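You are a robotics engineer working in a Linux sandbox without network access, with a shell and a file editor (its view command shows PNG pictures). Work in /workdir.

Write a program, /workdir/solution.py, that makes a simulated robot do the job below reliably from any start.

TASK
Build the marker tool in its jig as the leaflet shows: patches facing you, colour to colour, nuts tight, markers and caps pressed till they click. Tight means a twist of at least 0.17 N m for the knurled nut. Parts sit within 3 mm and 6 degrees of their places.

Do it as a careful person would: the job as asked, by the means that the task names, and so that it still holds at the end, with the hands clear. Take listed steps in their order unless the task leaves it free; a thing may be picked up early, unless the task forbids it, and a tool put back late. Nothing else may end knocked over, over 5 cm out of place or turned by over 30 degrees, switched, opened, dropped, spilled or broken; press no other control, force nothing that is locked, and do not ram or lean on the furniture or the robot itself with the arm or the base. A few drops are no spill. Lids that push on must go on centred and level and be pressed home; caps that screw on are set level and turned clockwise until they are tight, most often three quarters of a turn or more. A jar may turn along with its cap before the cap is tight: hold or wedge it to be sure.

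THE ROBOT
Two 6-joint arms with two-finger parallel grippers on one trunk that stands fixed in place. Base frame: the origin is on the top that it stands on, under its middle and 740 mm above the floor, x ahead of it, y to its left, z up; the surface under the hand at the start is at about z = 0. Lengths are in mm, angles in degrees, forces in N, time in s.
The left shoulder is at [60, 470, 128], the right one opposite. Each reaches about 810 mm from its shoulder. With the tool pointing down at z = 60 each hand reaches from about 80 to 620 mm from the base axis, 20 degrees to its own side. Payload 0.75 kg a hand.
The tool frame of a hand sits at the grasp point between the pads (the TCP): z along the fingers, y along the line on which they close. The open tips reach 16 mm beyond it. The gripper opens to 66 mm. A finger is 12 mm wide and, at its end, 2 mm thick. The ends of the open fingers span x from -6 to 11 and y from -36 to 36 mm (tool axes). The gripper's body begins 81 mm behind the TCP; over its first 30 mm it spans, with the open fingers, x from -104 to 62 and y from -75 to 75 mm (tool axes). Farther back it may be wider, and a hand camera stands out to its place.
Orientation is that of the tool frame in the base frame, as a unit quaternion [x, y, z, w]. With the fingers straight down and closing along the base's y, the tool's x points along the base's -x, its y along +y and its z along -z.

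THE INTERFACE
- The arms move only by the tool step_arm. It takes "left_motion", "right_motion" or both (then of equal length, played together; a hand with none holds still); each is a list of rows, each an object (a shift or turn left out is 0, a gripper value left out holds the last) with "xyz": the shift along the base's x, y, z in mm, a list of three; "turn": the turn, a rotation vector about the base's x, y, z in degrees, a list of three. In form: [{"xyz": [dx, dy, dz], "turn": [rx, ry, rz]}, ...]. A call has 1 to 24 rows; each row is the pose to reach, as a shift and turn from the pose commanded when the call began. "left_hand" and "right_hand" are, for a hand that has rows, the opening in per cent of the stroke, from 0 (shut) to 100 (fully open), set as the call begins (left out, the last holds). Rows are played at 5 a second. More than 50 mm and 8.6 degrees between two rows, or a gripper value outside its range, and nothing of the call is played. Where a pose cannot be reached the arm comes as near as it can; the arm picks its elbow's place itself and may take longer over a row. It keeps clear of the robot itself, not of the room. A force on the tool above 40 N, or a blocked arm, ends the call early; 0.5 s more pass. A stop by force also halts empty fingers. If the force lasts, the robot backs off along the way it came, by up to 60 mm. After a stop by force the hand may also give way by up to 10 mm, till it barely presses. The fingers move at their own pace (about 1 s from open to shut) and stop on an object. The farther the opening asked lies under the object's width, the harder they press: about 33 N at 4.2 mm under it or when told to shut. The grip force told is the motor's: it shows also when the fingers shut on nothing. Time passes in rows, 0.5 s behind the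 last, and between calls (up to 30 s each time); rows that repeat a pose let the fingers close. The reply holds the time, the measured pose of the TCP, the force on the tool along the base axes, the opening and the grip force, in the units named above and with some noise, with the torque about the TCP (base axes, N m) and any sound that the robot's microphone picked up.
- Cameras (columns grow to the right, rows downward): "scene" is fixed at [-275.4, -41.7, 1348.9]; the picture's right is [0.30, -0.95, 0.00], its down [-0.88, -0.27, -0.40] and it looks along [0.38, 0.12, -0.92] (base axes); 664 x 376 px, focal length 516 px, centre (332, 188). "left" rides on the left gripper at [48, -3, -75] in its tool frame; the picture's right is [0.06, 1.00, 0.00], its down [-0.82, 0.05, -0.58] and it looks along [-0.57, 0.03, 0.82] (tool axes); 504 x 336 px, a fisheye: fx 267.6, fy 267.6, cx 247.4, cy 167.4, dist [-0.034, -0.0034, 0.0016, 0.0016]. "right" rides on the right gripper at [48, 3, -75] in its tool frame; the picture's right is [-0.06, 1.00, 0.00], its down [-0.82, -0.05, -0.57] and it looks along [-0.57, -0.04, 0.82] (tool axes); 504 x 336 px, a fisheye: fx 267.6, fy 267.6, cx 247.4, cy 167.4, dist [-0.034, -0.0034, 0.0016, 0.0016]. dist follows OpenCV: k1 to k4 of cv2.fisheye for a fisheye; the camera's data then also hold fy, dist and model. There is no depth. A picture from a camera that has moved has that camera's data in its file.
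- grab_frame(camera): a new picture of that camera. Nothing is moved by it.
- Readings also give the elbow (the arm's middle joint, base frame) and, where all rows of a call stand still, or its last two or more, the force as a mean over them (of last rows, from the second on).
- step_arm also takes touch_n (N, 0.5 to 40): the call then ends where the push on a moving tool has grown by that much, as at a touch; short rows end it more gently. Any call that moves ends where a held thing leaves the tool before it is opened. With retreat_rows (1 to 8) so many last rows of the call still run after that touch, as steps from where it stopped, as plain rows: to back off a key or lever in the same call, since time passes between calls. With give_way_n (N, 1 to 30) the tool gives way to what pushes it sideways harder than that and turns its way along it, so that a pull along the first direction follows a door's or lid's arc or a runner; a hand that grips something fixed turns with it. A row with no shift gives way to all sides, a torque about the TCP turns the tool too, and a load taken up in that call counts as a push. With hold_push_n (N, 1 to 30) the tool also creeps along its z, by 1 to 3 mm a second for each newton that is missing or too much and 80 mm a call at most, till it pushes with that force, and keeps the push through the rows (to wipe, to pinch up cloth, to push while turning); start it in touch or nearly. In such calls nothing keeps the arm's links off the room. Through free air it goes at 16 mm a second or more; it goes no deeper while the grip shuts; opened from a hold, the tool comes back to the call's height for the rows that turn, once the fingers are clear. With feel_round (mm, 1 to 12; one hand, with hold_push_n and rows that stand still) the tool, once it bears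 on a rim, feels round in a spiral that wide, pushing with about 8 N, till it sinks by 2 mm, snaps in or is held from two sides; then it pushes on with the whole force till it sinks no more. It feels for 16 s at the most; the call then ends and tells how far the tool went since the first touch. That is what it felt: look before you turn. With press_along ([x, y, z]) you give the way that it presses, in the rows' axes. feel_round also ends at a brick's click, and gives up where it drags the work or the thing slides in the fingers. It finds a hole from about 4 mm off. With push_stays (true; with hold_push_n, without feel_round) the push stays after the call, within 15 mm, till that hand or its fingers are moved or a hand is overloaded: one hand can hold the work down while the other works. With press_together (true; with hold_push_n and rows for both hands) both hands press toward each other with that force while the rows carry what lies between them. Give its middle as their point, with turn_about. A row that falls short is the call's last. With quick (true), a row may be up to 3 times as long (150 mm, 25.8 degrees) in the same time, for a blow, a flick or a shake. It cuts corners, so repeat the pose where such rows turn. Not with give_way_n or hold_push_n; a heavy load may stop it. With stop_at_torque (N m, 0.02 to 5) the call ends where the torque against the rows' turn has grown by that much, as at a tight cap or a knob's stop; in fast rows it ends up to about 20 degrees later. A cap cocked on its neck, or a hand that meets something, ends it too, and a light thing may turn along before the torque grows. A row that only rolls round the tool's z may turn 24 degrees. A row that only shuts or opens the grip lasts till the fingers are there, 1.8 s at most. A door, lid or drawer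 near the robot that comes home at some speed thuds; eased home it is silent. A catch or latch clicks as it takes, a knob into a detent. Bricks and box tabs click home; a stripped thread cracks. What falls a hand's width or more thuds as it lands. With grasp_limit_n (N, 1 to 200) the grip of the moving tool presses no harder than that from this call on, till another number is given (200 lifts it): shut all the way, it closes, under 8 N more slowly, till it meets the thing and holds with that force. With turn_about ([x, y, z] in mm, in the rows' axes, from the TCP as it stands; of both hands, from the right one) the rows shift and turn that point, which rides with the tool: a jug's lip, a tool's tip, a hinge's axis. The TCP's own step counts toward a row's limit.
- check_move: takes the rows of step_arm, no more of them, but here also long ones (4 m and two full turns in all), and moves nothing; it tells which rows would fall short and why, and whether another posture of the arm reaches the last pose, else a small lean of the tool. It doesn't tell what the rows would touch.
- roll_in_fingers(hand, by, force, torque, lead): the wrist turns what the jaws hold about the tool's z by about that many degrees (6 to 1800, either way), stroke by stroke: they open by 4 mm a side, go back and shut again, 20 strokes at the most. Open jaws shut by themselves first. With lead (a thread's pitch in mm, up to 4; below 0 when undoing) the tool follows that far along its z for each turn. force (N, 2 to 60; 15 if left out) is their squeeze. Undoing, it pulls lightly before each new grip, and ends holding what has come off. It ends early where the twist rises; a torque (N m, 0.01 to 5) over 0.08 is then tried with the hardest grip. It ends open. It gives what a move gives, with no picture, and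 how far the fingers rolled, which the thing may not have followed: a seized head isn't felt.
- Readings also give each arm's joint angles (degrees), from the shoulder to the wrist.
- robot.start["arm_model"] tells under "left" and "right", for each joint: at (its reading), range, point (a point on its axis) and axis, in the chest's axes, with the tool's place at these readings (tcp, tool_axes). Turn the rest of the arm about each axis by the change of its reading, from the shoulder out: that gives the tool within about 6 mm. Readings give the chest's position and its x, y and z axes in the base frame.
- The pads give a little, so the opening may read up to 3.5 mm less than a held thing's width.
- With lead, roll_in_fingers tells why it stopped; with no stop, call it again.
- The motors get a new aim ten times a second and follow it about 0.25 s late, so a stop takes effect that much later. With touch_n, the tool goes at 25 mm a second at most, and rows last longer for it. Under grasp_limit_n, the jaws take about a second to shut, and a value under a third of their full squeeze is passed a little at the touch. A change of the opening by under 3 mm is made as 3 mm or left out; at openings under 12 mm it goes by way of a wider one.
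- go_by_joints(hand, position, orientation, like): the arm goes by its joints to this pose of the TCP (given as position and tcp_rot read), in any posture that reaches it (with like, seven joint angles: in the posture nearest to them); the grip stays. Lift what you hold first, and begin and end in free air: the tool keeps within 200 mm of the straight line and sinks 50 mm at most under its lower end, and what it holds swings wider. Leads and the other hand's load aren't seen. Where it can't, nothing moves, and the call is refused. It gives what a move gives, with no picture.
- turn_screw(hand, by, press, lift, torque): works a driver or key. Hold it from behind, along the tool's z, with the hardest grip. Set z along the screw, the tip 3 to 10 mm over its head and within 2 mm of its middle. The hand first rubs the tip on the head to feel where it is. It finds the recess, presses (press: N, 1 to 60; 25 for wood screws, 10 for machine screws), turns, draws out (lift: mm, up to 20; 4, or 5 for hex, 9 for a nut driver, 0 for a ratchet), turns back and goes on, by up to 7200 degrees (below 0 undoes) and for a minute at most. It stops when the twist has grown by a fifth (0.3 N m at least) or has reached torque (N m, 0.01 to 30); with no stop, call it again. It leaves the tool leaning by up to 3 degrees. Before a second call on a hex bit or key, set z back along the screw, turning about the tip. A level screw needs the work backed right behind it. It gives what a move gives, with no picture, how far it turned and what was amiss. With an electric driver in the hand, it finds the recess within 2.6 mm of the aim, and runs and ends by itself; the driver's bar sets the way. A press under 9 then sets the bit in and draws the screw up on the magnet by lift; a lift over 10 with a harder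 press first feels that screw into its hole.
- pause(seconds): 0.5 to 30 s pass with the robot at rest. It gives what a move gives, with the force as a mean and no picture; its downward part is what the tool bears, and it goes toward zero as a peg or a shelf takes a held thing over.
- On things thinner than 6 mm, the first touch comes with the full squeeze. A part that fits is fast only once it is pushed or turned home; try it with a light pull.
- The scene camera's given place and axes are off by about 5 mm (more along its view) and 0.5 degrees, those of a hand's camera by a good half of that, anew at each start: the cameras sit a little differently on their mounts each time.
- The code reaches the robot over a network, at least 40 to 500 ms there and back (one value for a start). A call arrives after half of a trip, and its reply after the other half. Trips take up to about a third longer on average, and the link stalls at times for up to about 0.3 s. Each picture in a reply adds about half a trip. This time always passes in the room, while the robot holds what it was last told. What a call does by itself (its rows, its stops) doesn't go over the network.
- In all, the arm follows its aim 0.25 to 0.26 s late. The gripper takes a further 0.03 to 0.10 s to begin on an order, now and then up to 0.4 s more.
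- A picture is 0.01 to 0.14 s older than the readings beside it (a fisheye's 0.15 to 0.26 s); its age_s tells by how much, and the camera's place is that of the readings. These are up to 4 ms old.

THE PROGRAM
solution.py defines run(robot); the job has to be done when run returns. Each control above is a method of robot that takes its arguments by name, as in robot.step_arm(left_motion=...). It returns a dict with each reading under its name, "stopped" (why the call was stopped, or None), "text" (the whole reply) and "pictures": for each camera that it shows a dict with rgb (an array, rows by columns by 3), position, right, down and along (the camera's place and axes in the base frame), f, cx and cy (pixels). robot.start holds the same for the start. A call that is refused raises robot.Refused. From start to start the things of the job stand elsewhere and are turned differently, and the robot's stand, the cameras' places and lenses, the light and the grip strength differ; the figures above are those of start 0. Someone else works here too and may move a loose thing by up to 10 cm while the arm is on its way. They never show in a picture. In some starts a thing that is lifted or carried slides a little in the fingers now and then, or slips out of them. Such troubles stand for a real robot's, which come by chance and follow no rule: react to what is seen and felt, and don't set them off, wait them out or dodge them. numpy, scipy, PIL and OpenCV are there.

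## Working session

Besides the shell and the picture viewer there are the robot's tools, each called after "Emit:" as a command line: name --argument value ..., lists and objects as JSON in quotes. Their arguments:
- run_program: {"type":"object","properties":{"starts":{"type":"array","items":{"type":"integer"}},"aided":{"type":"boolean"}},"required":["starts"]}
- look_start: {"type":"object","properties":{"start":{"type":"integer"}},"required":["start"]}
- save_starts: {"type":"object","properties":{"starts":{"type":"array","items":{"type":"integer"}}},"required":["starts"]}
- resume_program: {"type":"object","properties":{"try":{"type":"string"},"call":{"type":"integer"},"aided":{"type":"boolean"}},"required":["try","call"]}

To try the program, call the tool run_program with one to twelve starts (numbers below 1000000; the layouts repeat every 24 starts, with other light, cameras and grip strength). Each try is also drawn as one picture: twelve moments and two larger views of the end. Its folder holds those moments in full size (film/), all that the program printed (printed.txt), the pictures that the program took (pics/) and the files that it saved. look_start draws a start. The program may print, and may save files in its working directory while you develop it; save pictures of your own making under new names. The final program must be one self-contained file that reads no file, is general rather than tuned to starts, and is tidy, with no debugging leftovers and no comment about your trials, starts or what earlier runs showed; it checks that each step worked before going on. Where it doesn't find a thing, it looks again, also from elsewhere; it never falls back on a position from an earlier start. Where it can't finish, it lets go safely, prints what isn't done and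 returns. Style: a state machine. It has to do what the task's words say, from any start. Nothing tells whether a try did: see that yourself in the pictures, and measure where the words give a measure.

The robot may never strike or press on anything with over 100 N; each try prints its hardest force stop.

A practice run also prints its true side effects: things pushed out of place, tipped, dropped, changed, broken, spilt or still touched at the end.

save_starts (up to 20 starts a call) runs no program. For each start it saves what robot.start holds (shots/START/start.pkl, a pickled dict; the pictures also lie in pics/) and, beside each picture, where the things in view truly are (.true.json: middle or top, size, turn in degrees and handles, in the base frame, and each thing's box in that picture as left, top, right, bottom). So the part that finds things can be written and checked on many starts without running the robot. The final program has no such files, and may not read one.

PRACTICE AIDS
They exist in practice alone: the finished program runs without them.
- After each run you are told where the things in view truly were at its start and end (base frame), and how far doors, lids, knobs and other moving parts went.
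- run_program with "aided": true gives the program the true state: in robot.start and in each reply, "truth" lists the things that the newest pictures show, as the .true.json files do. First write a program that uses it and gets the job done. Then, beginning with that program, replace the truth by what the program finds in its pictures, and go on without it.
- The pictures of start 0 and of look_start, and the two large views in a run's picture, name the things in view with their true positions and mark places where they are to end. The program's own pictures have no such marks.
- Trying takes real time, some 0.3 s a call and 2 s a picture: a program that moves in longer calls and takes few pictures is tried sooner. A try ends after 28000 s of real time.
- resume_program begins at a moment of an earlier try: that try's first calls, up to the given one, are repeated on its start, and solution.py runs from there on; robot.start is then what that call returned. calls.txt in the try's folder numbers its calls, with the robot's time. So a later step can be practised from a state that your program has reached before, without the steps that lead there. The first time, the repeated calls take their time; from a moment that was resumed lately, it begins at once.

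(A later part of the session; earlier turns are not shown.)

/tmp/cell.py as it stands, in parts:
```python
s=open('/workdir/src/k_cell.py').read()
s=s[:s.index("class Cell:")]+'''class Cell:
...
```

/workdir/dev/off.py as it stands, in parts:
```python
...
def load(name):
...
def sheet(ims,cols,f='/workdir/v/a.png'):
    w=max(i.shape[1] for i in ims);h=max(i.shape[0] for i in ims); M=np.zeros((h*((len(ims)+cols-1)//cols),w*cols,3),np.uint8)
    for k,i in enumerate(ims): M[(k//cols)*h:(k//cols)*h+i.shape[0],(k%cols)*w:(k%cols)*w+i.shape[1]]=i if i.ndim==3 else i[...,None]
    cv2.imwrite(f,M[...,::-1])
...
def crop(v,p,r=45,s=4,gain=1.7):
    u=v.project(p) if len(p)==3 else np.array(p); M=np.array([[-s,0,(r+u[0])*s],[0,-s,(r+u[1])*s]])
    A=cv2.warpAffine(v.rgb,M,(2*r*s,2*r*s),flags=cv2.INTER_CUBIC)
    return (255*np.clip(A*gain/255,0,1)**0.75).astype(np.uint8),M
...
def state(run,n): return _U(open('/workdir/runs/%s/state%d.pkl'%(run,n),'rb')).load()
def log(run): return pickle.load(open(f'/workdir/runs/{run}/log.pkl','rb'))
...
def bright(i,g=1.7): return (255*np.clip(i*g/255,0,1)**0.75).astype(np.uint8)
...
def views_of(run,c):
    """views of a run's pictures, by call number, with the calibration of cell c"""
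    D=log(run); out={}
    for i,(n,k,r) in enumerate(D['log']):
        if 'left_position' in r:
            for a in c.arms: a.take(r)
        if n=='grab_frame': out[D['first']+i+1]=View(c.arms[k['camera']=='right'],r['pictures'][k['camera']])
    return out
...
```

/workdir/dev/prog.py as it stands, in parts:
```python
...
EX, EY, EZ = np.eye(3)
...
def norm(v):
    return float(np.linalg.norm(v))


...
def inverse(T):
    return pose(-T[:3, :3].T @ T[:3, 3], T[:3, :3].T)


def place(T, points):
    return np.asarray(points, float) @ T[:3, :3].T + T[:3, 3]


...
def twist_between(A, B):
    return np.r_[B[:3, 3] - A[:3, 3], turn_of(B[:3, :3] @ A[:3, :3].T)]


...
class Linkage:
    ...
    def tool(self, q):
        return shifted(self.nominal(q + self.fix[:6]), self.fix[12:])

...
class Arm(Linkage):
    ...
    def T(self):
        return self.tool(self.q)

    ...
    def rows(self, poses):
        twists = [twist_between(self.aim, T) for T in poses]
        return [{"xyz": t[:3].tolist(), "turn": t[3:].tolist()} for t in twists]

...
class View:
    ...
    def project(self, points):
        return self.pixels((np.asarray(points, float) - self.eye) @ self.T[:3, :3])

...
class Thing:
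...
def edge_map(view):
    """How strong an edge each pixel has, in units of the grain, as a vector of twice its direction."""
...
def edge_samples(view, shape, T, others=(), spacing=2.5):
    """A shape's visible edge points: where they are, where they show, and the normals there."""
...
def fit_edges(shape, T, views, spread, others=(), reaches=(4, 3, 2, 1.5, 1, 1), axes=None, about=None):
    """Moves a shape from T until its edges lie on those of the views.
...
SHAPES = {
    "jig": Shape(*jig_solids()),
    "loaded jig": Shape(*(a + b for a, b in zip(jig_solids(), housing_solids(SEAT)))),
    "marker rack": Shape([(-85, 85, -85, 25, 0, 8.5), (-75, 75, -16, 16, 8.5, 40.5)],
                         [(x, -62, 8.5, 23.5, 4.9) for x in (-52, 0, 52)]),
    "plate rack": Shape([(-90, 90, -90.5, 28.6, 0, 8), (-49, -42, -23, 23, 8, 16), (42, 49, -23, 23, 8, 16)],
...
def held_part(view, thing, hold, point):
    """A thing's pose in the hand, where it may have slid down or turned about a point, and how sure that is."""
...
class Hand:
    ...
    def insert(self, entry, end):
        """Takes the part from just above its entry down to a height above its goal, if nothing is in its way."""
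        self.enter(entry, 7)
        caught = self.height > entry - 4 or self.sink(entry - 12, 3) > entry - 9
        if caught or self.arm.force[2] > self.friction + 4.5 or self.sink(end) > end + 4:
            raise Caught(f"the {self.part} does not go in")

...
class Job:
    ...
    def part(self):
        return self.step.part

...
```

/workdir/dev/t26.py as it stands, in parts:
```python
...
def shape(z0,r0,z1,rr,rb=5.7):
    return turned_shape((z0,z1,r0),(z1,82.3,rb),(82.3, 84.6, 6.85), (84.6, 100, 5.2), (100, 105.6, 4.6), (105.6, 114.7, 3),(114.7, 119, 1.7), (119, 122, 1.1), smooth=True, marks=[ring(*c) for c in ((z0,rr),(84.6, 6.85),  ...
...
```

```bash
cd /workdir; cat /tmp/d3.txt | grep -oE "^[0-9]+ 0|FAIL[^;]*|[^;]*NOWAY." | tr '\n' ' '; echo; grep -E "^trouble" runs/064*/printed.txt | sed 's/runs.064_start//; s/.printed.txt//' | sort | uniq -c; sed -n 1,75p runs/064_start236/printed.txt | cut -c1-200
```

```text
4 0 5 0 6 0 7 0 8 0 10 0 11 0 13 0 14 0 15 0 16 0 17 0 18 0 19 0 22 0 23 0 
      1 216:trouble: the left arm was stopped: stopped in row 6 (left hand): the held thing left the tool; the commanded pose is now the measured one
      2 216:trouble: the orange cap does not go in
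      1 216:trouble: the purple marker is not where it was
      1 217:trouble: the nut is not where it was
     20 217:trouble: the orange marker does not go in
      3 217:trouble: the spring does not go in
      2 217:trouble: the spring is not where it was thought to be
      6 218:trouble: the spring does not go in
      1 218:trouble: the teal cap does not go in
      1 219:trouble: the housing is not seated
      1 219:trouble: the orange cap does not go in
      1 219:trouble: the orange cap is not where it was thought to be
      2 219:trouble: the purple cap does not go in
      1 219:trouble: the spring does not go in
      7 225:trouble: the orange cap does not go in
      3 225:trouble: the plate does not go in
      3 225:trouble: the purple cap does not go in
      1 228:trouble: the orange cap does not go in
      2 228:trouble: the purple marker does not go in
      3 228:trouble: the spring does not go in
      1 236:trouble: the spring does not go in
     10 236:trouble: there is no way to take the spring
      3 237:trouble: the plate does not go in
      1 237:trouble: the purple cap does not go in
      1 237:trouble: the spring does not go in
      2 237:trouble: the teal cap does not go in
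      1 237:trouble: the teal cap is not where it was thought to be
960 705 [38 19 47 58 39 27 18 41 54 52 33 44 48 39 35  5 15 19 32 42] [0.06 0.07 0.07 0.02 0.02 0.02]
1191 988 [46 23 57 69 54 44 18 63 88 59 56 73 65 69 41  9 17 32 42 63] [0.08 0.07 0.12 0.03 0.03 0.03]
[]
[45 t=72] housing
housing left  cost 3.5 lean 0 54 54
  pick housing [ 1.22 -0.42  0.71 -0.62  0.29 -0.  ] 1
  pick housing [-0.41 -0.09 -0.   -0.12  0.13 -0.05] 1
  grip 33.4 [-0.49  0.22  0.38  0.36  0.15  0.17]
  hold [ 0.79 -0.19  0.05  0.17  0.04 -0.15] 0.81 33.4
  hold [ 0.41 -0.12  0.23  0.11 -0.05 -0.12] 0.8 33.4
  drift [-0.21 -0.    0.02] 0.87
  anchor [ 0. -0.  0.] 0.87
  anchor goal [-0.22 -0.    0.02] 3.45
  hold [ 0.45  0.36  0.21 -0.27 -0.05 -0.11] 0.78 33.4
  drift [0.1  0.07 0.7 ] 0.75
  anchor [ 0.05 -0.02  0.01] 0.76
  anchor goal [0.13 0.04 0.71] 3.45
  aligned [-0.39 -0.06  0.96] [ 0.25 -0.09  0.05]
  enter 3 [-0.57  2.24  4.63  1.1   0.2   0.  ] [-1.3  4.3  1.4]
  sink -3 [ 0.64 -1.16 -0.49 -0.18 -0.2  -0.01] [ 1.8 -5.4 15.4]
  drift [ 0.78 -0.82  0.98] 0.79
  drift [1.25 1.19 0.13] 0.67
  check [ 0.22 -0.17  0.74  0.06 -0.02  0.12] 0.7
[71 t=150] housing
  inspect spring [128. 184.  15.] [0. 0. 1.] 2 0.69
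spring left  cost 5.0 lean 0 40.4 40.4
  pick spring [-1.4  0.   0.   0.   0.   0. ] 0.71
  pick spring [0. 0. 0. 0. 0. 0.] 0.75
  grip 19.7 [ 0.05  0.35  0.13 -0.18 -0.24 -0.22]
  hold [ 0.13 -0.03  0.    0.    0.    0.  ] 0.81 19.7
  hold [ 0.08  0.19 -0.    0.    0.    0.  ] 0.41 19.7
  drift [ 0.31 -1.06  0.75] 0.72
  anchor [-0.1  -0.02 -0.07] 0.68
  anchor goal [ 0.69 -0.6   0.73] 5.1
  hold [ 0.1   0.14 -0.    0.    0.    0.  ] 0.45 19.7
  drift [ 0.18 -0.94  0.92] 0.73
  anchor [-0.02 -0.02 -0.2 ] 0.68
  anchor goal [ 0.68 -0.58  0.79] 5.1
  aligned [-0.14 -0.13  0.45] [0.41 0.52 0.16]
  enter 8.5 [-0.76 -0.05  9.66  1.22  1.09  0.04] [-1.6  1.1  2.3]
  sink 3.5 [-0.6   0.21  2.76  0.06  0.13  0.13] [ 6.2 -9.3  0.7]
  sink 0 [-0.69  0.21 -0.84 -0.17  0.03  0.  ] [ 0.7 -1.   3.6]
  glints True
[104 t=213] spring
  inspect spring [233. 553.  15.] [0. 0. 1.] 2 0.64
spring left  cost 7.0 lean 12 40.4 40.4
  pick spring [0.6 0.  0.  0.  0.  0. ] 0.6
  pick spring [ 0. -1.  0.  0.  0.  0.] 0.68
  grip 19.0 [ 0.75  0.64  0.95  0.03  0.09 -0.44]
  hold [-0.78 -0.01 -0.16  0.    0.    0.  ] 0.72 19.0
  hold [-1.21  0.26 -0.26  0.    0.    0.  ] 0.4 19.0
  drift [ 0.24 -0.68  0.68] 0.75
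  anchor [-0.18 -0.08  0.  ] 0.72
  anchor goal [ 0.62 -0.14  0.68] 4.03
  hold [-1.15  0.42 -0.24  0.    0.    0.  ] 0.42 19.0
  drift [ 0.11 -0.61  0.71] 0.76
  anchor [-0.23 -0.13  0.04] 0.73
  anchor goal [ 0.61 -0.11  0.75] 5.06
  aligned [0.25 0.26 0.  ] [ 0.47  0.4  -0.01]
  enter 8.5 [ 0.12  0.42 14.07  0.75  0.47 -0.05] [-1.3  3.6  6.3]
trouble: the spring does not go in
  hold [-0.53 -0.07 -0.11  0.    0.    0.  ] 0.62 19.0
  sink -0.3 [-0.68  0.2  -0.2  -0.    0.01 -0.15] [ 0.6 -1.   9.1]
[137 t=278] spring
  inspect spring [232.74 552.6   15.  ] [0. 0. 1.] 2 0.65
spring left  cost 6.9 lean 12 40.4 40.4
  pick spring [ 0. -1.  0.  0.  0.  0.] 0.56
  pick spring [0.  0.4 0.  0.  0.  0. ] 0.66
  grip 19.0 [ 0.1  -0.45  1.59  0.52 -0.12 -0.03]
  hold [-0.73  0.12 -0.16  0.    0.    0.  ] 0.79 19.0
  hold [-1.18  0.26 -0.25  0.    0.    0.  ] 0.56 19.0
  drift [ 0.08 -0.77  0.69] 0.76
  anchor [-0.17  0.02 -0.06] 0.71
  anchor goal [ 0.49 -0.23  0.63] 4.93
  hold [-1.22  0.37 -0.26  0.    0.    0.  ] 0.54 19.0
```

```bash
cd /workdir && grep -nE "^\[|^trouble|marker (left|right)|HEARD" runs/064_start217/printed.txt | tail -60 | cut -c1-160
```

```text
3:[]
4:[45 t=85] housing
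13:[73 t=176] teal cap
33:[101 t=233] housing
50:trouble: the spring does not go in
53:[136 t=309] spring
70:trouble: the spring does not go in
73:[168 t=376] spring
90:trouble: the spring does not go in
93:[201 t=444] spring
113:[235 t=512] spring
115:trouble: the spring is not where it was thought to be
116:[235 t=512] spring
118:[285 t=648] spring
138:[313 t=714] spring
140:trouble: the spring is not where it was thought to be
141:[313 t=714] spring
143:[360 t=837] spring
163:[392 t=905] spring
183:[416 t=949] teal plunger
203:[438 t=993] purple plunger
223:[458 t=1033] orange plunger
247:[482 t=1078] plate
250:trouble: the nut is not where it was
251:[488 t=1095] nut
253:[498 t=1116] nut
261:[515 t=1153] nut
298:[601 t=1340] nut
306:[619 t=1378] nut
341:[697 t=1544] nut
342:teal marker left  cost 4.5 lean 15 31.4 31.4
360:  HEARD snap
364:[730 t=1602] teal marker
365:purple marker left  cost 14.8 lean 45 23.4 31.4
384:  HEARD snap
388:[759 t=1657] purple marker
389:orange marker left  cost 5.7 lean 25 31.4 31.4
404:trouble: the orange marker does not go in
415:trouble: the orange marker does not go in
426:trouble: the orange marker does not go in
437:trouble: the orange marker does not go in
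448:trouble: the orange marker does not go in
459:trouble: the orange marker does not go in
470:trouble: the orange marker does not go in
481:trouble: the orange marker does not go in
492:trouble: the orange marker does not go in
503:trouble: the orange marker does not go in
514:trouble: the orange marker does not go in
525:trouble: the orange marker does not go in
536:trouble: the orange marker does not go in
547:trouble: the orange marker does not go in
558:trouble: the orange marker does not go in
569:trouble: the orange marker does not go in
580:trouble: the orange marker does not go in
591:trouble: the orange marker does not go in
602:trouble: the orange marker does not go in
613:trouble: the orange marker does not go in
```

```bash
cd /workdir && sed -n 341,440p runs/064_start217/printed.txt | cut -c1-160; cat > /tmp/t4.py <<'E'
import sys; sys.path.insert(0,'/workdir/dev')
from off import *
run='064_start217'; job=state(run,759); c=job.cell; V=views_of(run,c); ks=[k for k in V if k>759][:8]; print(ks)
pl=job.anchor if job.part.colour=='orange' else [s.part for s in job.steps if s.part.kind=='plunger' and s.part.colour=='orange'][0]; print(pl.T)
ims=[crop(V[k],pl.T[:3,3]+55*EZ,60,4)[0] for k in ks[3:7]]
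ks2=[k for k in V if 697<k<730]; print(ks2)
ims+=[crop(V[k],pl.T[:3,3]+50*EZ-30*EY,60,4)[0] for k in ks2[3:5]]
sheet(ims,3)
E
timeout 300 python3 /tmp/t4.py
```

```text
[697 t=1544] nut
teal marker left  cost 4.5 lean 15 31.4 31.4
  pick teal marker [ 0.49 -0.39  1.79  0.21  0.41 -0.03] 0.92
  pick teal marker [-0.49  0.99  0.76  0.1   0.07  0.  ] 0.92
  grip 10.4 [-0.02  0.29  0.41 -0.16  0.07 -0.03]
  hold [ 0.54  0.7   0.28 -0.06  0.44  0.01] 0.44 10.4
  hold [ 1.03  0.73 -0.22 -0.22  0.59  0.05] 0.39 10.4
  drift [-0.2   1.06  0.65] 0.77
  anchor [-0.1  -0.58 -0.05] 0.72
  anchor goal [-0.67  0.8   0.6 ] 4.24
  hold [ 0.94  0.57 -0.29 -0.22  0.62  0.05] 0.39 10.4
  drift [-0.15  0.85  0.46] 0.78
  anchor [-0.34 -0.4  -0.3 ] 0.72
  anchor goal [-0.56  0.86  0.15] 4.24
  aligned [ 0.1  -0.37 -0.03] [ 0.55  0.11 -0.07]
  enter 33 [-0.18  0.07 33.47  1.25  0.6   0.13] [-2.  3.  0.]
  sink 28 [-0.23  0.75 27.56  0.33  0.21  0.15] [ 5.5 -9.6  0.7]
  sink 4 [-0.01  1.11  3.92  0.08 -0.07 -0.26] [-0.6 -1.7  4.6]
  sink -1 [ 0.05 -0.37  2.39 -0.32 -0.2   0.25] [ 1.2 -0.5  9.6]
  HEARD snap
  press 10 [ 0.02 -1.37  0.98 -0.48 -0.25  0.18] [-0.53  0.21 16.77] None
  drift [0.06 0.7  0.52] 0.76
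  check [-1.07 -0.06  1.6  -0.2   0.15  0.  ] 0.59
[730 t=1602] teal marker
purple marker left  cost 14.8 lean 45 23.4 31.4
  pick purple marker [-1.33  2.39  1.17  0.27  0.15  0.06] 0.98
  pick purple marker [-0.04  0.32  0.02  0.07  0.11  0.01] 0.95
  grip 10.4 [-0.97 -0.23  0.14  0.08 -0.25  0.19]
  hold [ 0.39  1.15  0.39  0.12 -0.24 -0.12] 0.82 10.4
  hold [ 0.93  1.18  0.22  0.09  0.02 -0.09] 0.7 10.4
  drift [ 0.73 -1.03  0.97] 0.55
  anchor [-0.58 -0.35 -0.3 ] 0.26
  anchor goal [ 0.64 -0.33  0.68] 3.98
  hold [ 0.96  1.15  0.24  0.09  0.09 -0.09] 0.61 10.4
  drift [0.94 0.34 1.84] 0.61
  anchor [-1.01  0.39 -0.39] 0.49
  anchor goal [1.69 1.08 1.45] 4.07
  aligned [-0.21 -0.27 -0.24] [ 0.37 -0.19 -0.48]
  enter 33 [-1.19  0.25 32.43  0.89  0.82 -0.7 ] [-5.6  3.2 -1.2]
  sink 28 [ 0.68 -0.67 28.18 -0.12 -0.04 -0.13] [ 8.  -5.1  0.6]
  sink 4 [ 0.6  -0.1   4.59 -0.    0.03  0.1 ] [ 1.4 -0.3  4.3]
  sink -1 [ 0.16 -1.15  0.26 -0.25  0.08  0.3 ] [ 1.6 -0.8  6.7]
  press 10 [-0.21 -2.33 -0.18 -0.57  0.32  0.23] [-1.6   2.88 13.51] None
  HEARD snap
  press 16 [ 0.13 -2.04 -1.26 -0.56  0.38  0.37] [ 0.59  3.5  19.68] None
  drift [ 1.   -0.89  0.97] 0.71
  check [ 0.11  0.04  0.76 -0.08 -0.25 -0.  ] 0.55
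[759 t=1657] purple marker
orange marker left  cost 5.7 lean 25 31.4 31.4
  pick orange marker [ 0.53  2.32  1.31  0.1   0.28 -0.03] 0.91
  pick orange marker [-0.59  0.93  0.52  0.15  0.08  0.01] 0.92
  grip 10.4 [ 0.6   0.51  0.56 -0.   -0.    0.02]
  hold [ 0.08  0.7  -0.05  0.58 -0.2  -0.27] 0.77 10.4
  hold [ 1.32  0.56 -0.63  0.57  0.42 -0.26] 0.56 10.4
  drift [0.62 0.16 0.95] 0.85
  anchor [-0.75 -0.3  -0.32] 0.75
  anchor goal [0.34 0.87 0.64] 4.37
  hold [ 4.16  0.46 -1.96  0.62  2.48 -0.32] 0.55 10.4
  drift [0.78 0.1  1.03] 0.86
  anchor [-0.91 -0.41 -0.54] 0.73
  anchor goal [0.43 0.92 0.51] 4.88
  aligned [ 0.32  0.15 -0.06] [ 0.65 -0.53  0.69]
  enter 33 [ 1.46 -1.98 40.23  0.31 -0.59  0.6 ] [-5.2  5.4  8.2]
trouble: the orange marker does not go in
  hold [-0.71  0.27  0.31 -0.19 -0.53  0.08] 0.59 10.4
  drift [ 0.79 -0.02  1.1 ] 0.82
  anchor [-0.8 -0.3 -0.3] 0.74
  anchor goal [0.51 0.74 0.8 ] 4.09
  hold [ 2.2   0.03 -1.1  -0.06  1.54  0.08] 0.55 10.4
  drift [ 0.81 -0.13  1.07] 0.84
  anchor [-1.07 -0.31 -0.56] 0.73
  anchor goal [0.53 0.85 0.54] 4.73
  aligned [-0.36  0.24 -0.46] [ 0.91 -0.35  0.57]
  enter 33 [-0.58 -1.78 40.33  0.65 -0.18  0.42] [-6.5  6.   8.8]
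trouble: the orange marker does not go in
  hold [-0.16  0.31  0.03 -0.24 -0.09  0.12] 0.62 10.4
  drift [0.57 0.39 1.12] 0.82
  anchor [-0.47 -0.06 -0.26] 0.78
  anchor goal [0.44 1.85 0.86] 2.19
  hold [ 1.45  0.18 -0.7  -0.16  1.07  0.12] 0.58 10.4
  drift [0.71 0.56 1.18] 0.84
  anchor [-0.5  -0.27 -0.3 ] 0.73
  anchor goal [0.43 2.02 0.89] 3.83
  aligned [-0.11  0.02  0.61] [ 1.19  0.16 -0.57]
  enter 33 [ 0.76 -1.58 39.79  1.03  0.16 -0.42] [-5.5  5.   8.9]
trouble: the orange marker does not go in
  hold [-0.83  0.47  0.37 -0.34 -0.57  0.16] 0.62 10.4
  drift [0.91 0.36 1.06] 0.83
  anchor [-0.45 -0.37 -0.19] 0.75
  anchor goal [ 0.65 -0.22  0.87] 4.5
  hold [ 0.36  0.25 -0.23 -0.23  0.28  0.13] 0.57 10.4
  drift [0.83 0.38 1.13] 0.84
  anchor [-0.65 -0.32 -0.25] 0.73
  anchor goal [ 0.62 -0.03  0.89] 4.5
  aligned [ 0.01  0.13 -0.35] [ 0.41 -0.27  0.04]
  enter 33 [ 0.77 -1.66 39.91  0.01 -0.11  0.48] [-5.6  6.2  6.8]
trouble: the orange marker does not go in
  hold [-0.78  0.45  0.32 -0.34 -0.55  0.16] 0.62 10.4
  drift [0.8  0.23 1.33] 0.83
  anchor [-0.36 -0.19 -0.33] 0.75
[761, 763, 767, 770, 772, 782, 784, 793]
[[  0.     1.     0.   265.73]
 [ -1.     0.     0.   196.64]
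 [  0.     0.     1.    56.5 ]
 [  0.     0.     0.     1.  ]]
[700, 702, 710, 713, 715]
```

View /workdir/v/a.png

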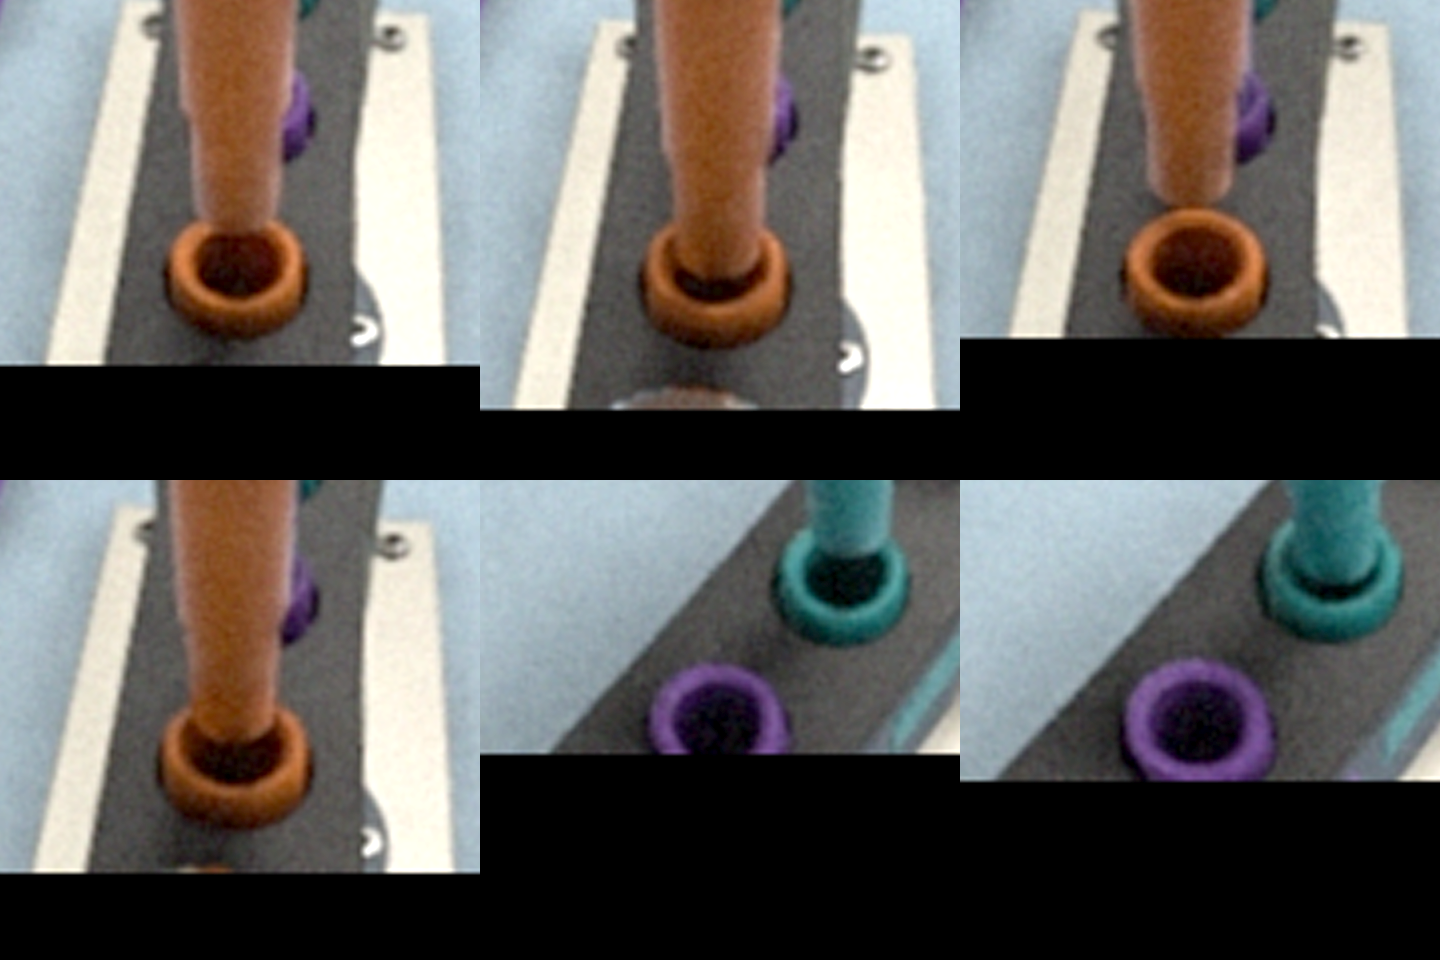

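```bash
cd /workdir && cat > /tmp/t5.py <<'E'
import sys; sys.path.insert(0,'/workdir/dev')
from off import *
run='064_start217'; job=state(run,759); c=job.cell; V=views_of(run,c); D=log(run); ks=[k for k in V if k>759][2:12]
ims=[]; m=job.part
m=[s.part for s in job.steps if s.part.kind=='marker' and s.part.colour=='orange'][0]
u0=None
for k in ks:
    v=V[k]; hold=D['log'][k][2]['_arms'][0]['hold']; T=v.tool@hold
    u0=v.project(T[:3,3]) if u0 is None else u0
    A,M=crop(v,u0,32,5)
    for u in edge_samples(v,m.shape,T,spacing=2.5)[1]: cv2.circle(A,tuple(int(x) for x in M@np.r_[u,1]),1,(0,255,0),-1)
    cv2.putText(A,str(k),(5,15),0,0.5,(255,255,255),1); ims.append(A); print(k,hold[:3,3],v.tool[:3,3],place(inverse(T),v.eye))
sheet(ims,5)
cv2.imwrite('/workdir/v/b.png',np.hstack([bright(V[k].rgb)[::-1,::-1,::-1] for k in ks[2:4]]))
E
timeout 300 python3 /tmp/t5.py
```

```text
767 [27.89  0.71 61.07] [336.77 -78.65 126.11] [-74.8   -6.03 116.69]
770 [29.13  0.57 60.5 ] [264.64 197.33 190.16] [-74.67  -5.87 115.9 ]
772 [31.97  0.47 59.17] [264.42 197.43 177.7 ] [-75.67  -5.85 113.26]
782 [31.26  0.73 59.47] [264.99 196.09 189.  ] [-75.4   -5.69 113.92]
784 [34.17  0.5  58.06] [265.24 196.56 177.54] [-76.23  -5.75 111.29]
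793 [31.81  0.78 59.19] [264.36 194.59 189.01] [-75.64  -5.63 113.35]
795 [33.42  0.65 58.46] [264.74 197.67 177.12] [-76.16  -5.66 111.92]
806 [31.14  0.93 59.54] [265.23 196.62 189.97] [-75.45  -5.55 113.99]
808 [32.33  0.72 58.93] [264.81 195.3  178.39] [-75.8   -5.59 112.87]
815 [31.19  0.91 59.49] [265.01 194.88 190.9 ] [-75.41  -5.55 113.95]
```

View /workdir/v/a.png

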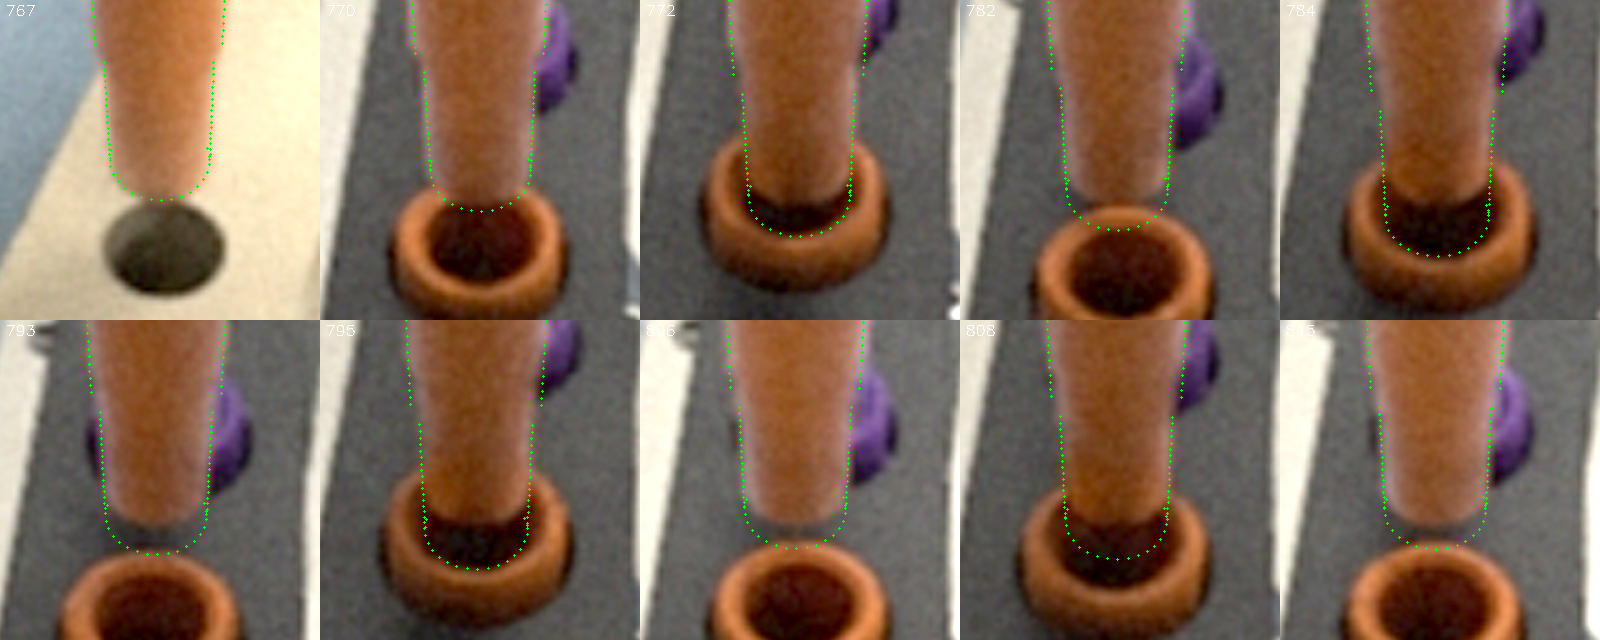

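View /workdir/v/b.png

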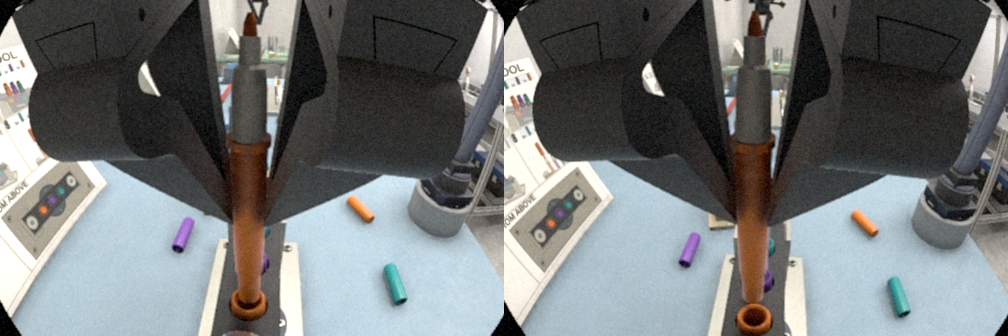

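```bash
cd /workdir && cat dev/aligns.py; sed -n 1,75p src/c_view.py
```

```text
import sys; sys.path.insert(0,'/workdir/dev')
from off import *
import re,os,copy
prog.Job2=prog.Job
def tries(run):
    D=log(run); G=D['log']; txt=open(f'/workdir/runs/{run}/printed.txt').read().split('\n'); V=None; out=[]
    marks=[(i,int(m.group(1))) for i,l in enumerate(txt) for m in [re.match(r'\[(\d+) t',l)] if m]
    for (i,n),(j,n2) in zip(marks,marks[1:]+[(len(txt),len(G))]):
        L=txt[i:j]; head=[l for l in L if ' cost ' in l and not l.startswith(' ')]
        if not head or 'aside' in head[0] or not any(l.startswith('  anchor') for l in L): continue
        name=head[0].split(' left')[0]; job=state(run,n); c=job.cell
        if V is None: V=views_of(run,c)
        held=[k for k in sorted(V) if n<k<=n2 and G[k-1][2]['_arms'][0]['load']!='None' and V[k].arm.side=='left']
        job.step=[s for s in job.steps if str(s.part)==name and not s.done][0]; P=job.part
        hi=0; cur=[]
        for a,l in enumerate(L):
            if l.startswith('  hold'): hi+=1
            if l.startswith('  anchor goal') and hi<=len(held):
                cur.append((held[hi-1],np.array(re.search(r'\[(.*?)\]',l).group(1).split(),float),float(L[a-1].split()[-1])))
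            if l.startswith('  enter') and len(cur)>=2:
                ks=[x[0] for x in cur[-2:]]; nxt=next((m for m in L[a+1:] if m.startswith(('trouble','  check','  glints','  nut'))),'')
                sinks=[]
                for m in L[a:]:
                    if m.startswith(('trouble','  check','  glints','  nut')): break
                    if m.startswith(('  enter','  sink')): sinks.append(np.array(re.search(r'\[(.*?)\]',m).group(1).split(),float)[:3])
                out.append(dict(run=run,name=name,kind=P.kind,calls=ks,views=[V[k] for k in ks],holds=[G[k][2]['_arms'][0]['hold'] for k in ks],part=P,anchor=job.anchor,goal=job.goal,jig=c.jig,
                    things=[t for t in job.room.standing(P)],aim=cur[-1][1],shares=[x[2] for x in cur[-2:]],ok=not nxt.startswith('trouble'),sinks=sinks)); cur=[]
    for t in out:
        for v in t['views']: v.cache.clear(); v.arm.cell=None
    return out
def scene(t,k):
    P=Thing(t['part'].kind,t['part'].shape,t['views'][k].tool@t['holds'][k],t['part'].colour); return t['things']+[P]
if __name__=='__main__':
    for run in sys.argv[1:]:
        T=tries(run); pickle.dump(T,open(f'/workdir/runs/{run}/aligns.pkl','wb')); print(run,len(T),sum(t['ok'] for t in T))
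def all_tries(): return [t for f in sorted(glob.glob('/workdir/runs/*/aligns.pkl')) for t in pickle.load(open(f,'rb'))]


# ------------------------------------------------------------------ pictures

class View:
    """A picture of a hand's fisheye camera, with the camera's true pose."""

    def __init__(self, arm, picture):
        self.arm, self.width, self.rgb = arm, arm.width, picture["rgb"]
        self.f, self.centre = picture["f"], np.array([picture["cx"], picture["cy"]])
        self.dist = np.asarray(picture["dist"], float)
        u, _, vt = np.linalg.svd(np.c_[picture["right"], picture["down"], picture["along"]])
        self.told = pose(picture["position"], u @ vt) @ inverse(arm.mount)
        self.near = arm.q.copy()
        arm.reading_bias.append(place(inverse(arm.read), self.told[:3, 3]))
        self.q = self.T = self.tool = None
        self.cache = {}
        self.locate()

    def locate(self):
        self.q = self.arm.refine(self.near, self.told @ pose(-np.median(self.arm.reading_bias, axis=0)))
        self.set_pose(self.arm.camera(self.q))

    def set_pose(self, T):
        self.T, self.tool = T, T @ inverse(self.arm.true_mount())

    @property
    def eye(self):
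        return self.T[:3, 3]

    def stretch(self, theta):
        t2, k = theta * theta, self.dist
        return 1 + t2 * (k[0] + t2 * (k[1] + t2 * (k[2] + t2 * k[3])))

    def pixels(self, local):
        """Where points given in the camera's axes show."""
        r = np.hypot(local[..., 0], local[..., 1]) + 1e-9
        theta = np.minimum(np.arctan2(r, local[..., 2]), 1.6)
        return self.centre + local[..., :2] * (self.f * theta * self.stretch(theta) / r)[..., None]

    def project(self, points):
        return self.pixels((np.asarray(points, float) - self.eye) @ self.T[:3, :3])

    def local_rays(self, uv):
        xy = (np.asarray(uv, float) - self.centre) / self.f
        r = np.hypot(xy[..., 0], xy[..., 1]) + 1e-12
        theta = r
        for _ in range(5):
            theta = r / self.stretch(theta)
        return np.concatenate([xy * (np.sin(theta) / r)[..., None], np.cos(theta)[..., None]], -1)

    def rays(self, uv):
        return self.local_rays(uv) @ self.T[:3, :3].T

    def on_level(self, uv, z):
        rays = self.rays(uv)
        return self.eye + rays * ((z - self.eye[2]) / np.minimum(rays[..., 2], -1e-3))[..., None]

    def lens_mask(self):
        v, u = np.indices(self.rgb.shape[:2])
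        return np.hypot(u - self.centre[0], v - self.centre[1]) < 1.03 * self.f


def sample(image, uv, interpolation=cv2.INTER_LINEAR):
    """An image's values at any array of pixel places; zero outside it."""
    flat = np.asarray(uv, np.float32).reshape(-1, 2)
    count = len(flat)
    flat = np.concatenate([flat, np.zeros((1024 - count % 1024, 2), np.float32)]).reshape(-1, 1024, 2)
    values = cv2.remap(image, flat, None, interpolation)
    return values.reshape((-1,) + image.shape[2:])[:count].reshape(np.shape(uv)[:-1] + image.shape[2:])


# --------------------------------------------------------------- calibration

FIX_SPREAD = np.array([1.0, 0.6, 0.8, 2, 2, 2.5, 3, 3, 3, 0.3, 0.3, 0.1, 4, 4, 3])
```

```bash
cd /workdir && cat > dev/grips.py <<'E'
import sys; sys.path.insert(0,'/workdir/dev')
from off import *
import re
def grips(run):
    D=log(run); G=D['log']; txt=open(f'/workdir/runs/{run}/printed.txt').read().split('\n')
    first=min(int(m.group(1)) for l in txt for m in [re.match(r'\[(\d+) t',l)] if m); c=state(run,first).cell; V=views_of(run,c)
    out=[]; cur=None
    for k,(n,kw,r) in enumerate(G,1):
        if '_arms' not in r: continue
        loads=[(i,a) for i,a in enumerate(r['_arms']) if a['load']!='None']
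        if not loads: cur=None; continue
        i,a=loads[0]
        if cur is None: cur=dict(run=run,name=a['load'],kind=a['load'].split()[-1],taken=a['hold'],views=[],old=[],calls=[]); out.append(cur)
        if n=='grab_frame' and V[k].arm is c.arms[i]:
            cur['views'].append(V[k]); cur['old'].append(G[k][2]['_arms'][i]['hold']); cur['calls'].append(k)
    # outcome after each hold line
    hs=[i for i,l in enumerate(txt) if l.startswith('  hold')]; res=[]
    for a,b in zip(hs,hs[1:]+[len(txt)]):
        L=txt[a:b]; res.append(None if not any(l.startswith('  enter') for l in L) else not any(l.startswith('trouble') and ('go in' in l or 'go onto' in l) for l in L))
    tot=sum(len(g['views']) for g in out)
    if tot!=len(res): print('mismatch',run,tot,len(res))
    it=iter(res)
    for g in out:
        g['ok']=[next(it,None) for _ in g['views']]; h=g['taken']
        z=np.linspace(-20,130,601); P=place(h,z[:,None]*EZ); g['point']=z[np.linalg.norm(P-(2.7,0,11),axis=1).argmin()]*EZ
        for v in g['views']: v.cache.clear(); v.arm.cell=None
    return [g for g in out if g['views']]
def all_grips(pat='06[124]*'): return [g for f in sorted(glob.glob(f'/workdir/runs/{pat}/grips.pkl')) for g in pickle.load(open(f,'rb'))]
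if __name__=='__main__':
    for run in sys.argv[1:]:
        g=grips(run); pickle.dump(g,open(f'/workdir/runs/{run}/grips.pkl','wb')); print(run,len(g),flush=True)
E
cd runs; (timeout 500 python3 ../dev/grips.py 061* 062* 064_start216 & timeout 500 python3 ../dev/grips.py 064_start21[789] 064_start22* 064_start23*; wait)
```

```text
061_start206 20
064_start217 19
061_start208 21
064_start218 24
064_start219 21
062_start192 14
064_start225 21
062_start196 26
064_start228 26
064_start236 4
064_start237 20
062_start212 29
062_start215 19
064_start216 21
```

```bash
cd /workdir && cat > /tmp/h1.py <<'E'
import sys; sys.path.insert(0,'/workdir/dev')
from grips import *
import copy
def steady_view(views):
    fields = np.array([edge_map(view) for view in views])
    sizes = np.hypot(fields[..., 0], fields[..., 1])[..., None] + 1
    steady = copy.copy(views[-1])
    steady.cache = {"edges": (np.exp(np.log(sizes).mean(0)) * (fields / sizes).mean(0)).astype(np.float32)}
    return steady
def share_at(view,P,hold): return fit_edges(P.shape,view.tool@hold,[view],[0.01]*6,(),(1,))[1]
def go(g):
    P=Thing(g['kind'],SHAPES[g['kind']],None); taken=g['taken']; seen=[]; hold=taken; rows=[]
    tip=65*EZ*(g['kind']=='housing')
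    for v,old,ok,k in zip(g['views'],g['old'],g['ok'],g['calls']):
        fresh,s=held_part(v,P,hold,g['point']); s0=share_at(v,P,hold); d=place(fresh,tip)-place(hold,tip)
        if not seen or s>s0+0.12 and norm(d)>1.5: seen,taken=[],(fresh if norm(twist_between(taken,fresh))>3.5 else taken)
        seen.append(v); hold,sj=held_part(steady_view(seen[:1]+seen[1:][-2:]),P,taken,g['point'])
        rows.append(dict(k=k,gain=s-s0,d=d,n=len(seen),new=place(hold,tip)-place(g['taken'],tip),old=place(old,tip)-place(g['taken'],tip),ok=ok,s=s,sj=sj,hold=hold))
    for v in g['views']: v.cache.clear()
    return dict(run=g['run'],name=g['name'],kind=g['kind'],rows=rows,R=g['taken'][:3,:3])
if __name__=='__main__':
    G=[g for g in all_grips() if g['kind']!='spring']; part=int(sys.argv[1])
    pickle.dump([go(g) for g in G[part::2]],open(f'/tmp/h1_{part}.pkl','wb'))
E
time (timeout 550 python3 /tmp/h1.py 0 & timeout 550 python3 /tmp/h1.py 1; wait)
cat > /tmp/h2.py <<'E'
import pickle,numpy as np,collections
np.set_printoptions(suppress=True,precision=1,linewidth=170)
R=pickle.load(open('/tmp/h1_0.pkl','rb'))+pickle.load(open('/tmp/h1_1.pkl','rb')); R.sort(key=lambda g:(g['kind'],g['run']))
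for g in R:
    for i,r in enumerate(g['rows']):
        if i and (np.linalg.norm(r['d'])>1.5 and r['gain']>0.04): print(g['run'][4:],g['name'],r['k'],'gain %.2f'%r['gain'],r['d'],'n',r['n'],'new',r['new'],'old',r['old'],r['ok'],'%.2f %.2f'%(r['s'],r['sj']))
S=collections.defaultdict(list)
for g in R:
    for r in g['rows']:
        if r['ok'] is not None: S[g['kind'],r['ok']].append(((r['old']-r['new'])@g['R'])[:2])
for k in sorted(S): a=np.linalg.norm(S[k],axis=1); print(k,len(a),np.round(np.percentile(a,[25,50,75,90,100]),2).tolist())
E
python3 /tmp/h2.py
```

```text
start216 orange cap 778 gain 0.17 [-0.1  0.   1.5] n 1 new [-1.4 -0.1  1.1] old [-1.4 -0.1  1.1] None 0.67 0.65
start219 purple cap 737 gain 0.39 [1.5 0.1 1.7] n 1 new [1.  0.8 1.9] old [1.1 0.8 1.9] None 0.74 0.74
start208 housing 58 gain 0.61 [0.1 0.1 5.3] n 1 new [0.4 0.3 5.1] old [0.4 0.3 5.1] None 0.77 0.77
start216 housing 82 gain 0.63 [ 0.5 -0.   6.8] n 1 new [ 1.3 -0.2  7.2] old [ 1.3 -0.2  7.2] None 0.76 0.76
start219 housing 82 gain 0.55 [ 0.1 -0.   2.7] n 1 new [0.3 0.4 2.9] old [0.3 0.4 2.9] None 0.76 0.74
start228 housing 80 gain 0.60 [0.3 0.  2.4] n 1 new [0.9 0.3 2.5] old [0.9 0.3 2.5] None 0.79 0.79
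start217 teal marker 715 gain 0.22 [ 2.5 -0.6 -0.8] n 1 new [ 3.5 -0.1 -0.8] old [ 0.9  0.6 -0.3] True 0.60 0.60
start237 teal marker 582 gain 0.11 [ 1.5 -0.4 -0.4] n 2 new [ 1.  -0.6 -0.6] old [ 1.1 -0.5 -0.6] None 0.62 0.66
start218 nut 516 gain 0.22 [ 1.7  0.  -0.6] n 1 new [ 2.1  0.  -1.5] old [ 0.3  0.1 -0.1] True 0.70 0.70
start219 nut 454 gain 0.63 [0.9 0.2 1.4] n 1 new [0.8 0.5 2.8] old [0.8 0.5 2.9] None 0.71 0.71
start216 plate 298 gain 0.63 [ 0.3 -0.   3.9] n 1 new [-0.1 -0.2  4.4] old [ 0.2 -0.2  3.8] None 0.77 0.79
start219 plate 328 gain 0.46 [0.5 0.2 1.7] n 1 new [0.2 0.7 2. ] old [0.2 0.7 2.1] None 0.72 0.72
start225 plate 267 gain 0.53 [0.1 0.1 2.6] n 1 new [0.1 0.2 2.8] old [0.1 0.2 2.8] None 0.73 0.74
start212 purple plunger 1100 gain 0.15 [ 2.  -0.5 -0.3] n 1 new [ 2.8 -0.6  0. ] old [ 2.8 -0.5  0.1] None 0.49 0.50
start212 purple plunger 990 gain 0.17 [ 1.6 -0.9 -0.4] n 1 new [ 2.5 -0.8 -0.5] old [ 2.1 -0.8 -0.3] None 0.57 0.59
('cap', False) 43 [0.07, 0.1, 0.15, 0.3, 2.08]
('cap', True) 30 [0.1, 0.13, 0.18, 0.28, 1.42]
('housing', True) 15 [0.03, 0.06, 0.07, 0.1, 0.2]
('marker', False) 22 [4.22, 4.39, 5.18, 5.52, 6.2]
('marker', True) 32 [0.07, 0.11, 0.24, 0.31, 2.7]
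('nut', True) 25 [0.08, 0.12, 0.17, 0.33, 1.76]
('plate', False) 19 [0.05, 0.07, 0.14, 0.19, 0.23]
('plate', True) 13 [0.04, 0.07, 0.19, 0.22, 0.27]
('plunger', False) 23 [0.07, 0.13, 0.2, 0.38, 0.55]
('plunger', True) 39 [0.07, 0.11, 0.15, 0.2, 0.27]
real	1m30.718s
user	2m51.221s
sys	0m1.813s
```

```bash
cd /workdir && cat > /tmp/h3.py <<'E'
import sys; sys.path.insert(0,'/workdir/dev'); sys.path.insert(0,'/tmp')
from h1 import *
R=pickle.load(open('/tmp/h1_0.pkl','rb'))+pickle.load(open('/tmp/h1_1.pkl','rb'))
ims=[]
for run,k,r,s in (('064_start217',715,130,2),('064_start218',516,65,4)):
    g=[g for g in all_grips(run) if k in g['calls']][0]; rows=[x for x in R if x['run']==run and any(r['k']==k for r in x['rows'])][0]['rows']; shape=SHAPES[g['kind']]
    for v,old,row in list(zip(g['views'],g['old'],rows))[:3]:
        A,M=crop(v,v.project(place(v.tool@g['taken'],shape.middle)),r,s)
        for h,col in ((old,(255,0,0)),(row['hold'],(0,255,0))):
            for u in edge_samples(v,shape,v.tool@h,spacing=4)[1]: cv2.circle(A,tuple(int(x) for x in M@np.r_[u,1]),1,col,-1)
        ims.append(A); print(row['k'],row['new'],row['old'],row['s'],row['sj'])
sheet(ims,3)
E
timeout 200 python3 /tmp/h3.py
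```

```text
710 [0.53 0.7  0.29] [0.54 0.7  0.28] 0.44479985662730626 0.4447998540179444
713 [ 0.88  0.54 -0.06] [ 1.03  0.73 -0.22] 0.6246212425380788 0.43363161570531683
715 [ 3.52 -0.06 -0.81] [ 0.94  0.57 -0.29] 0.5974270569646407 0.6004662502570901
511 [ 0.28  0.08 -0.88] [ 0.28  0.08 -0.88] 0.5982012868295827 0.5982012889650403
514 [ 0.2  -0.03 -0.65] [ 0.18  0.2  -0.19] 0.513311993924016 0.5495000298173941
516 [ 2.05  0.   -1.51] [ 0.29  0.13 -0.06] 0.6988691392295886 0.7033660907661341
```

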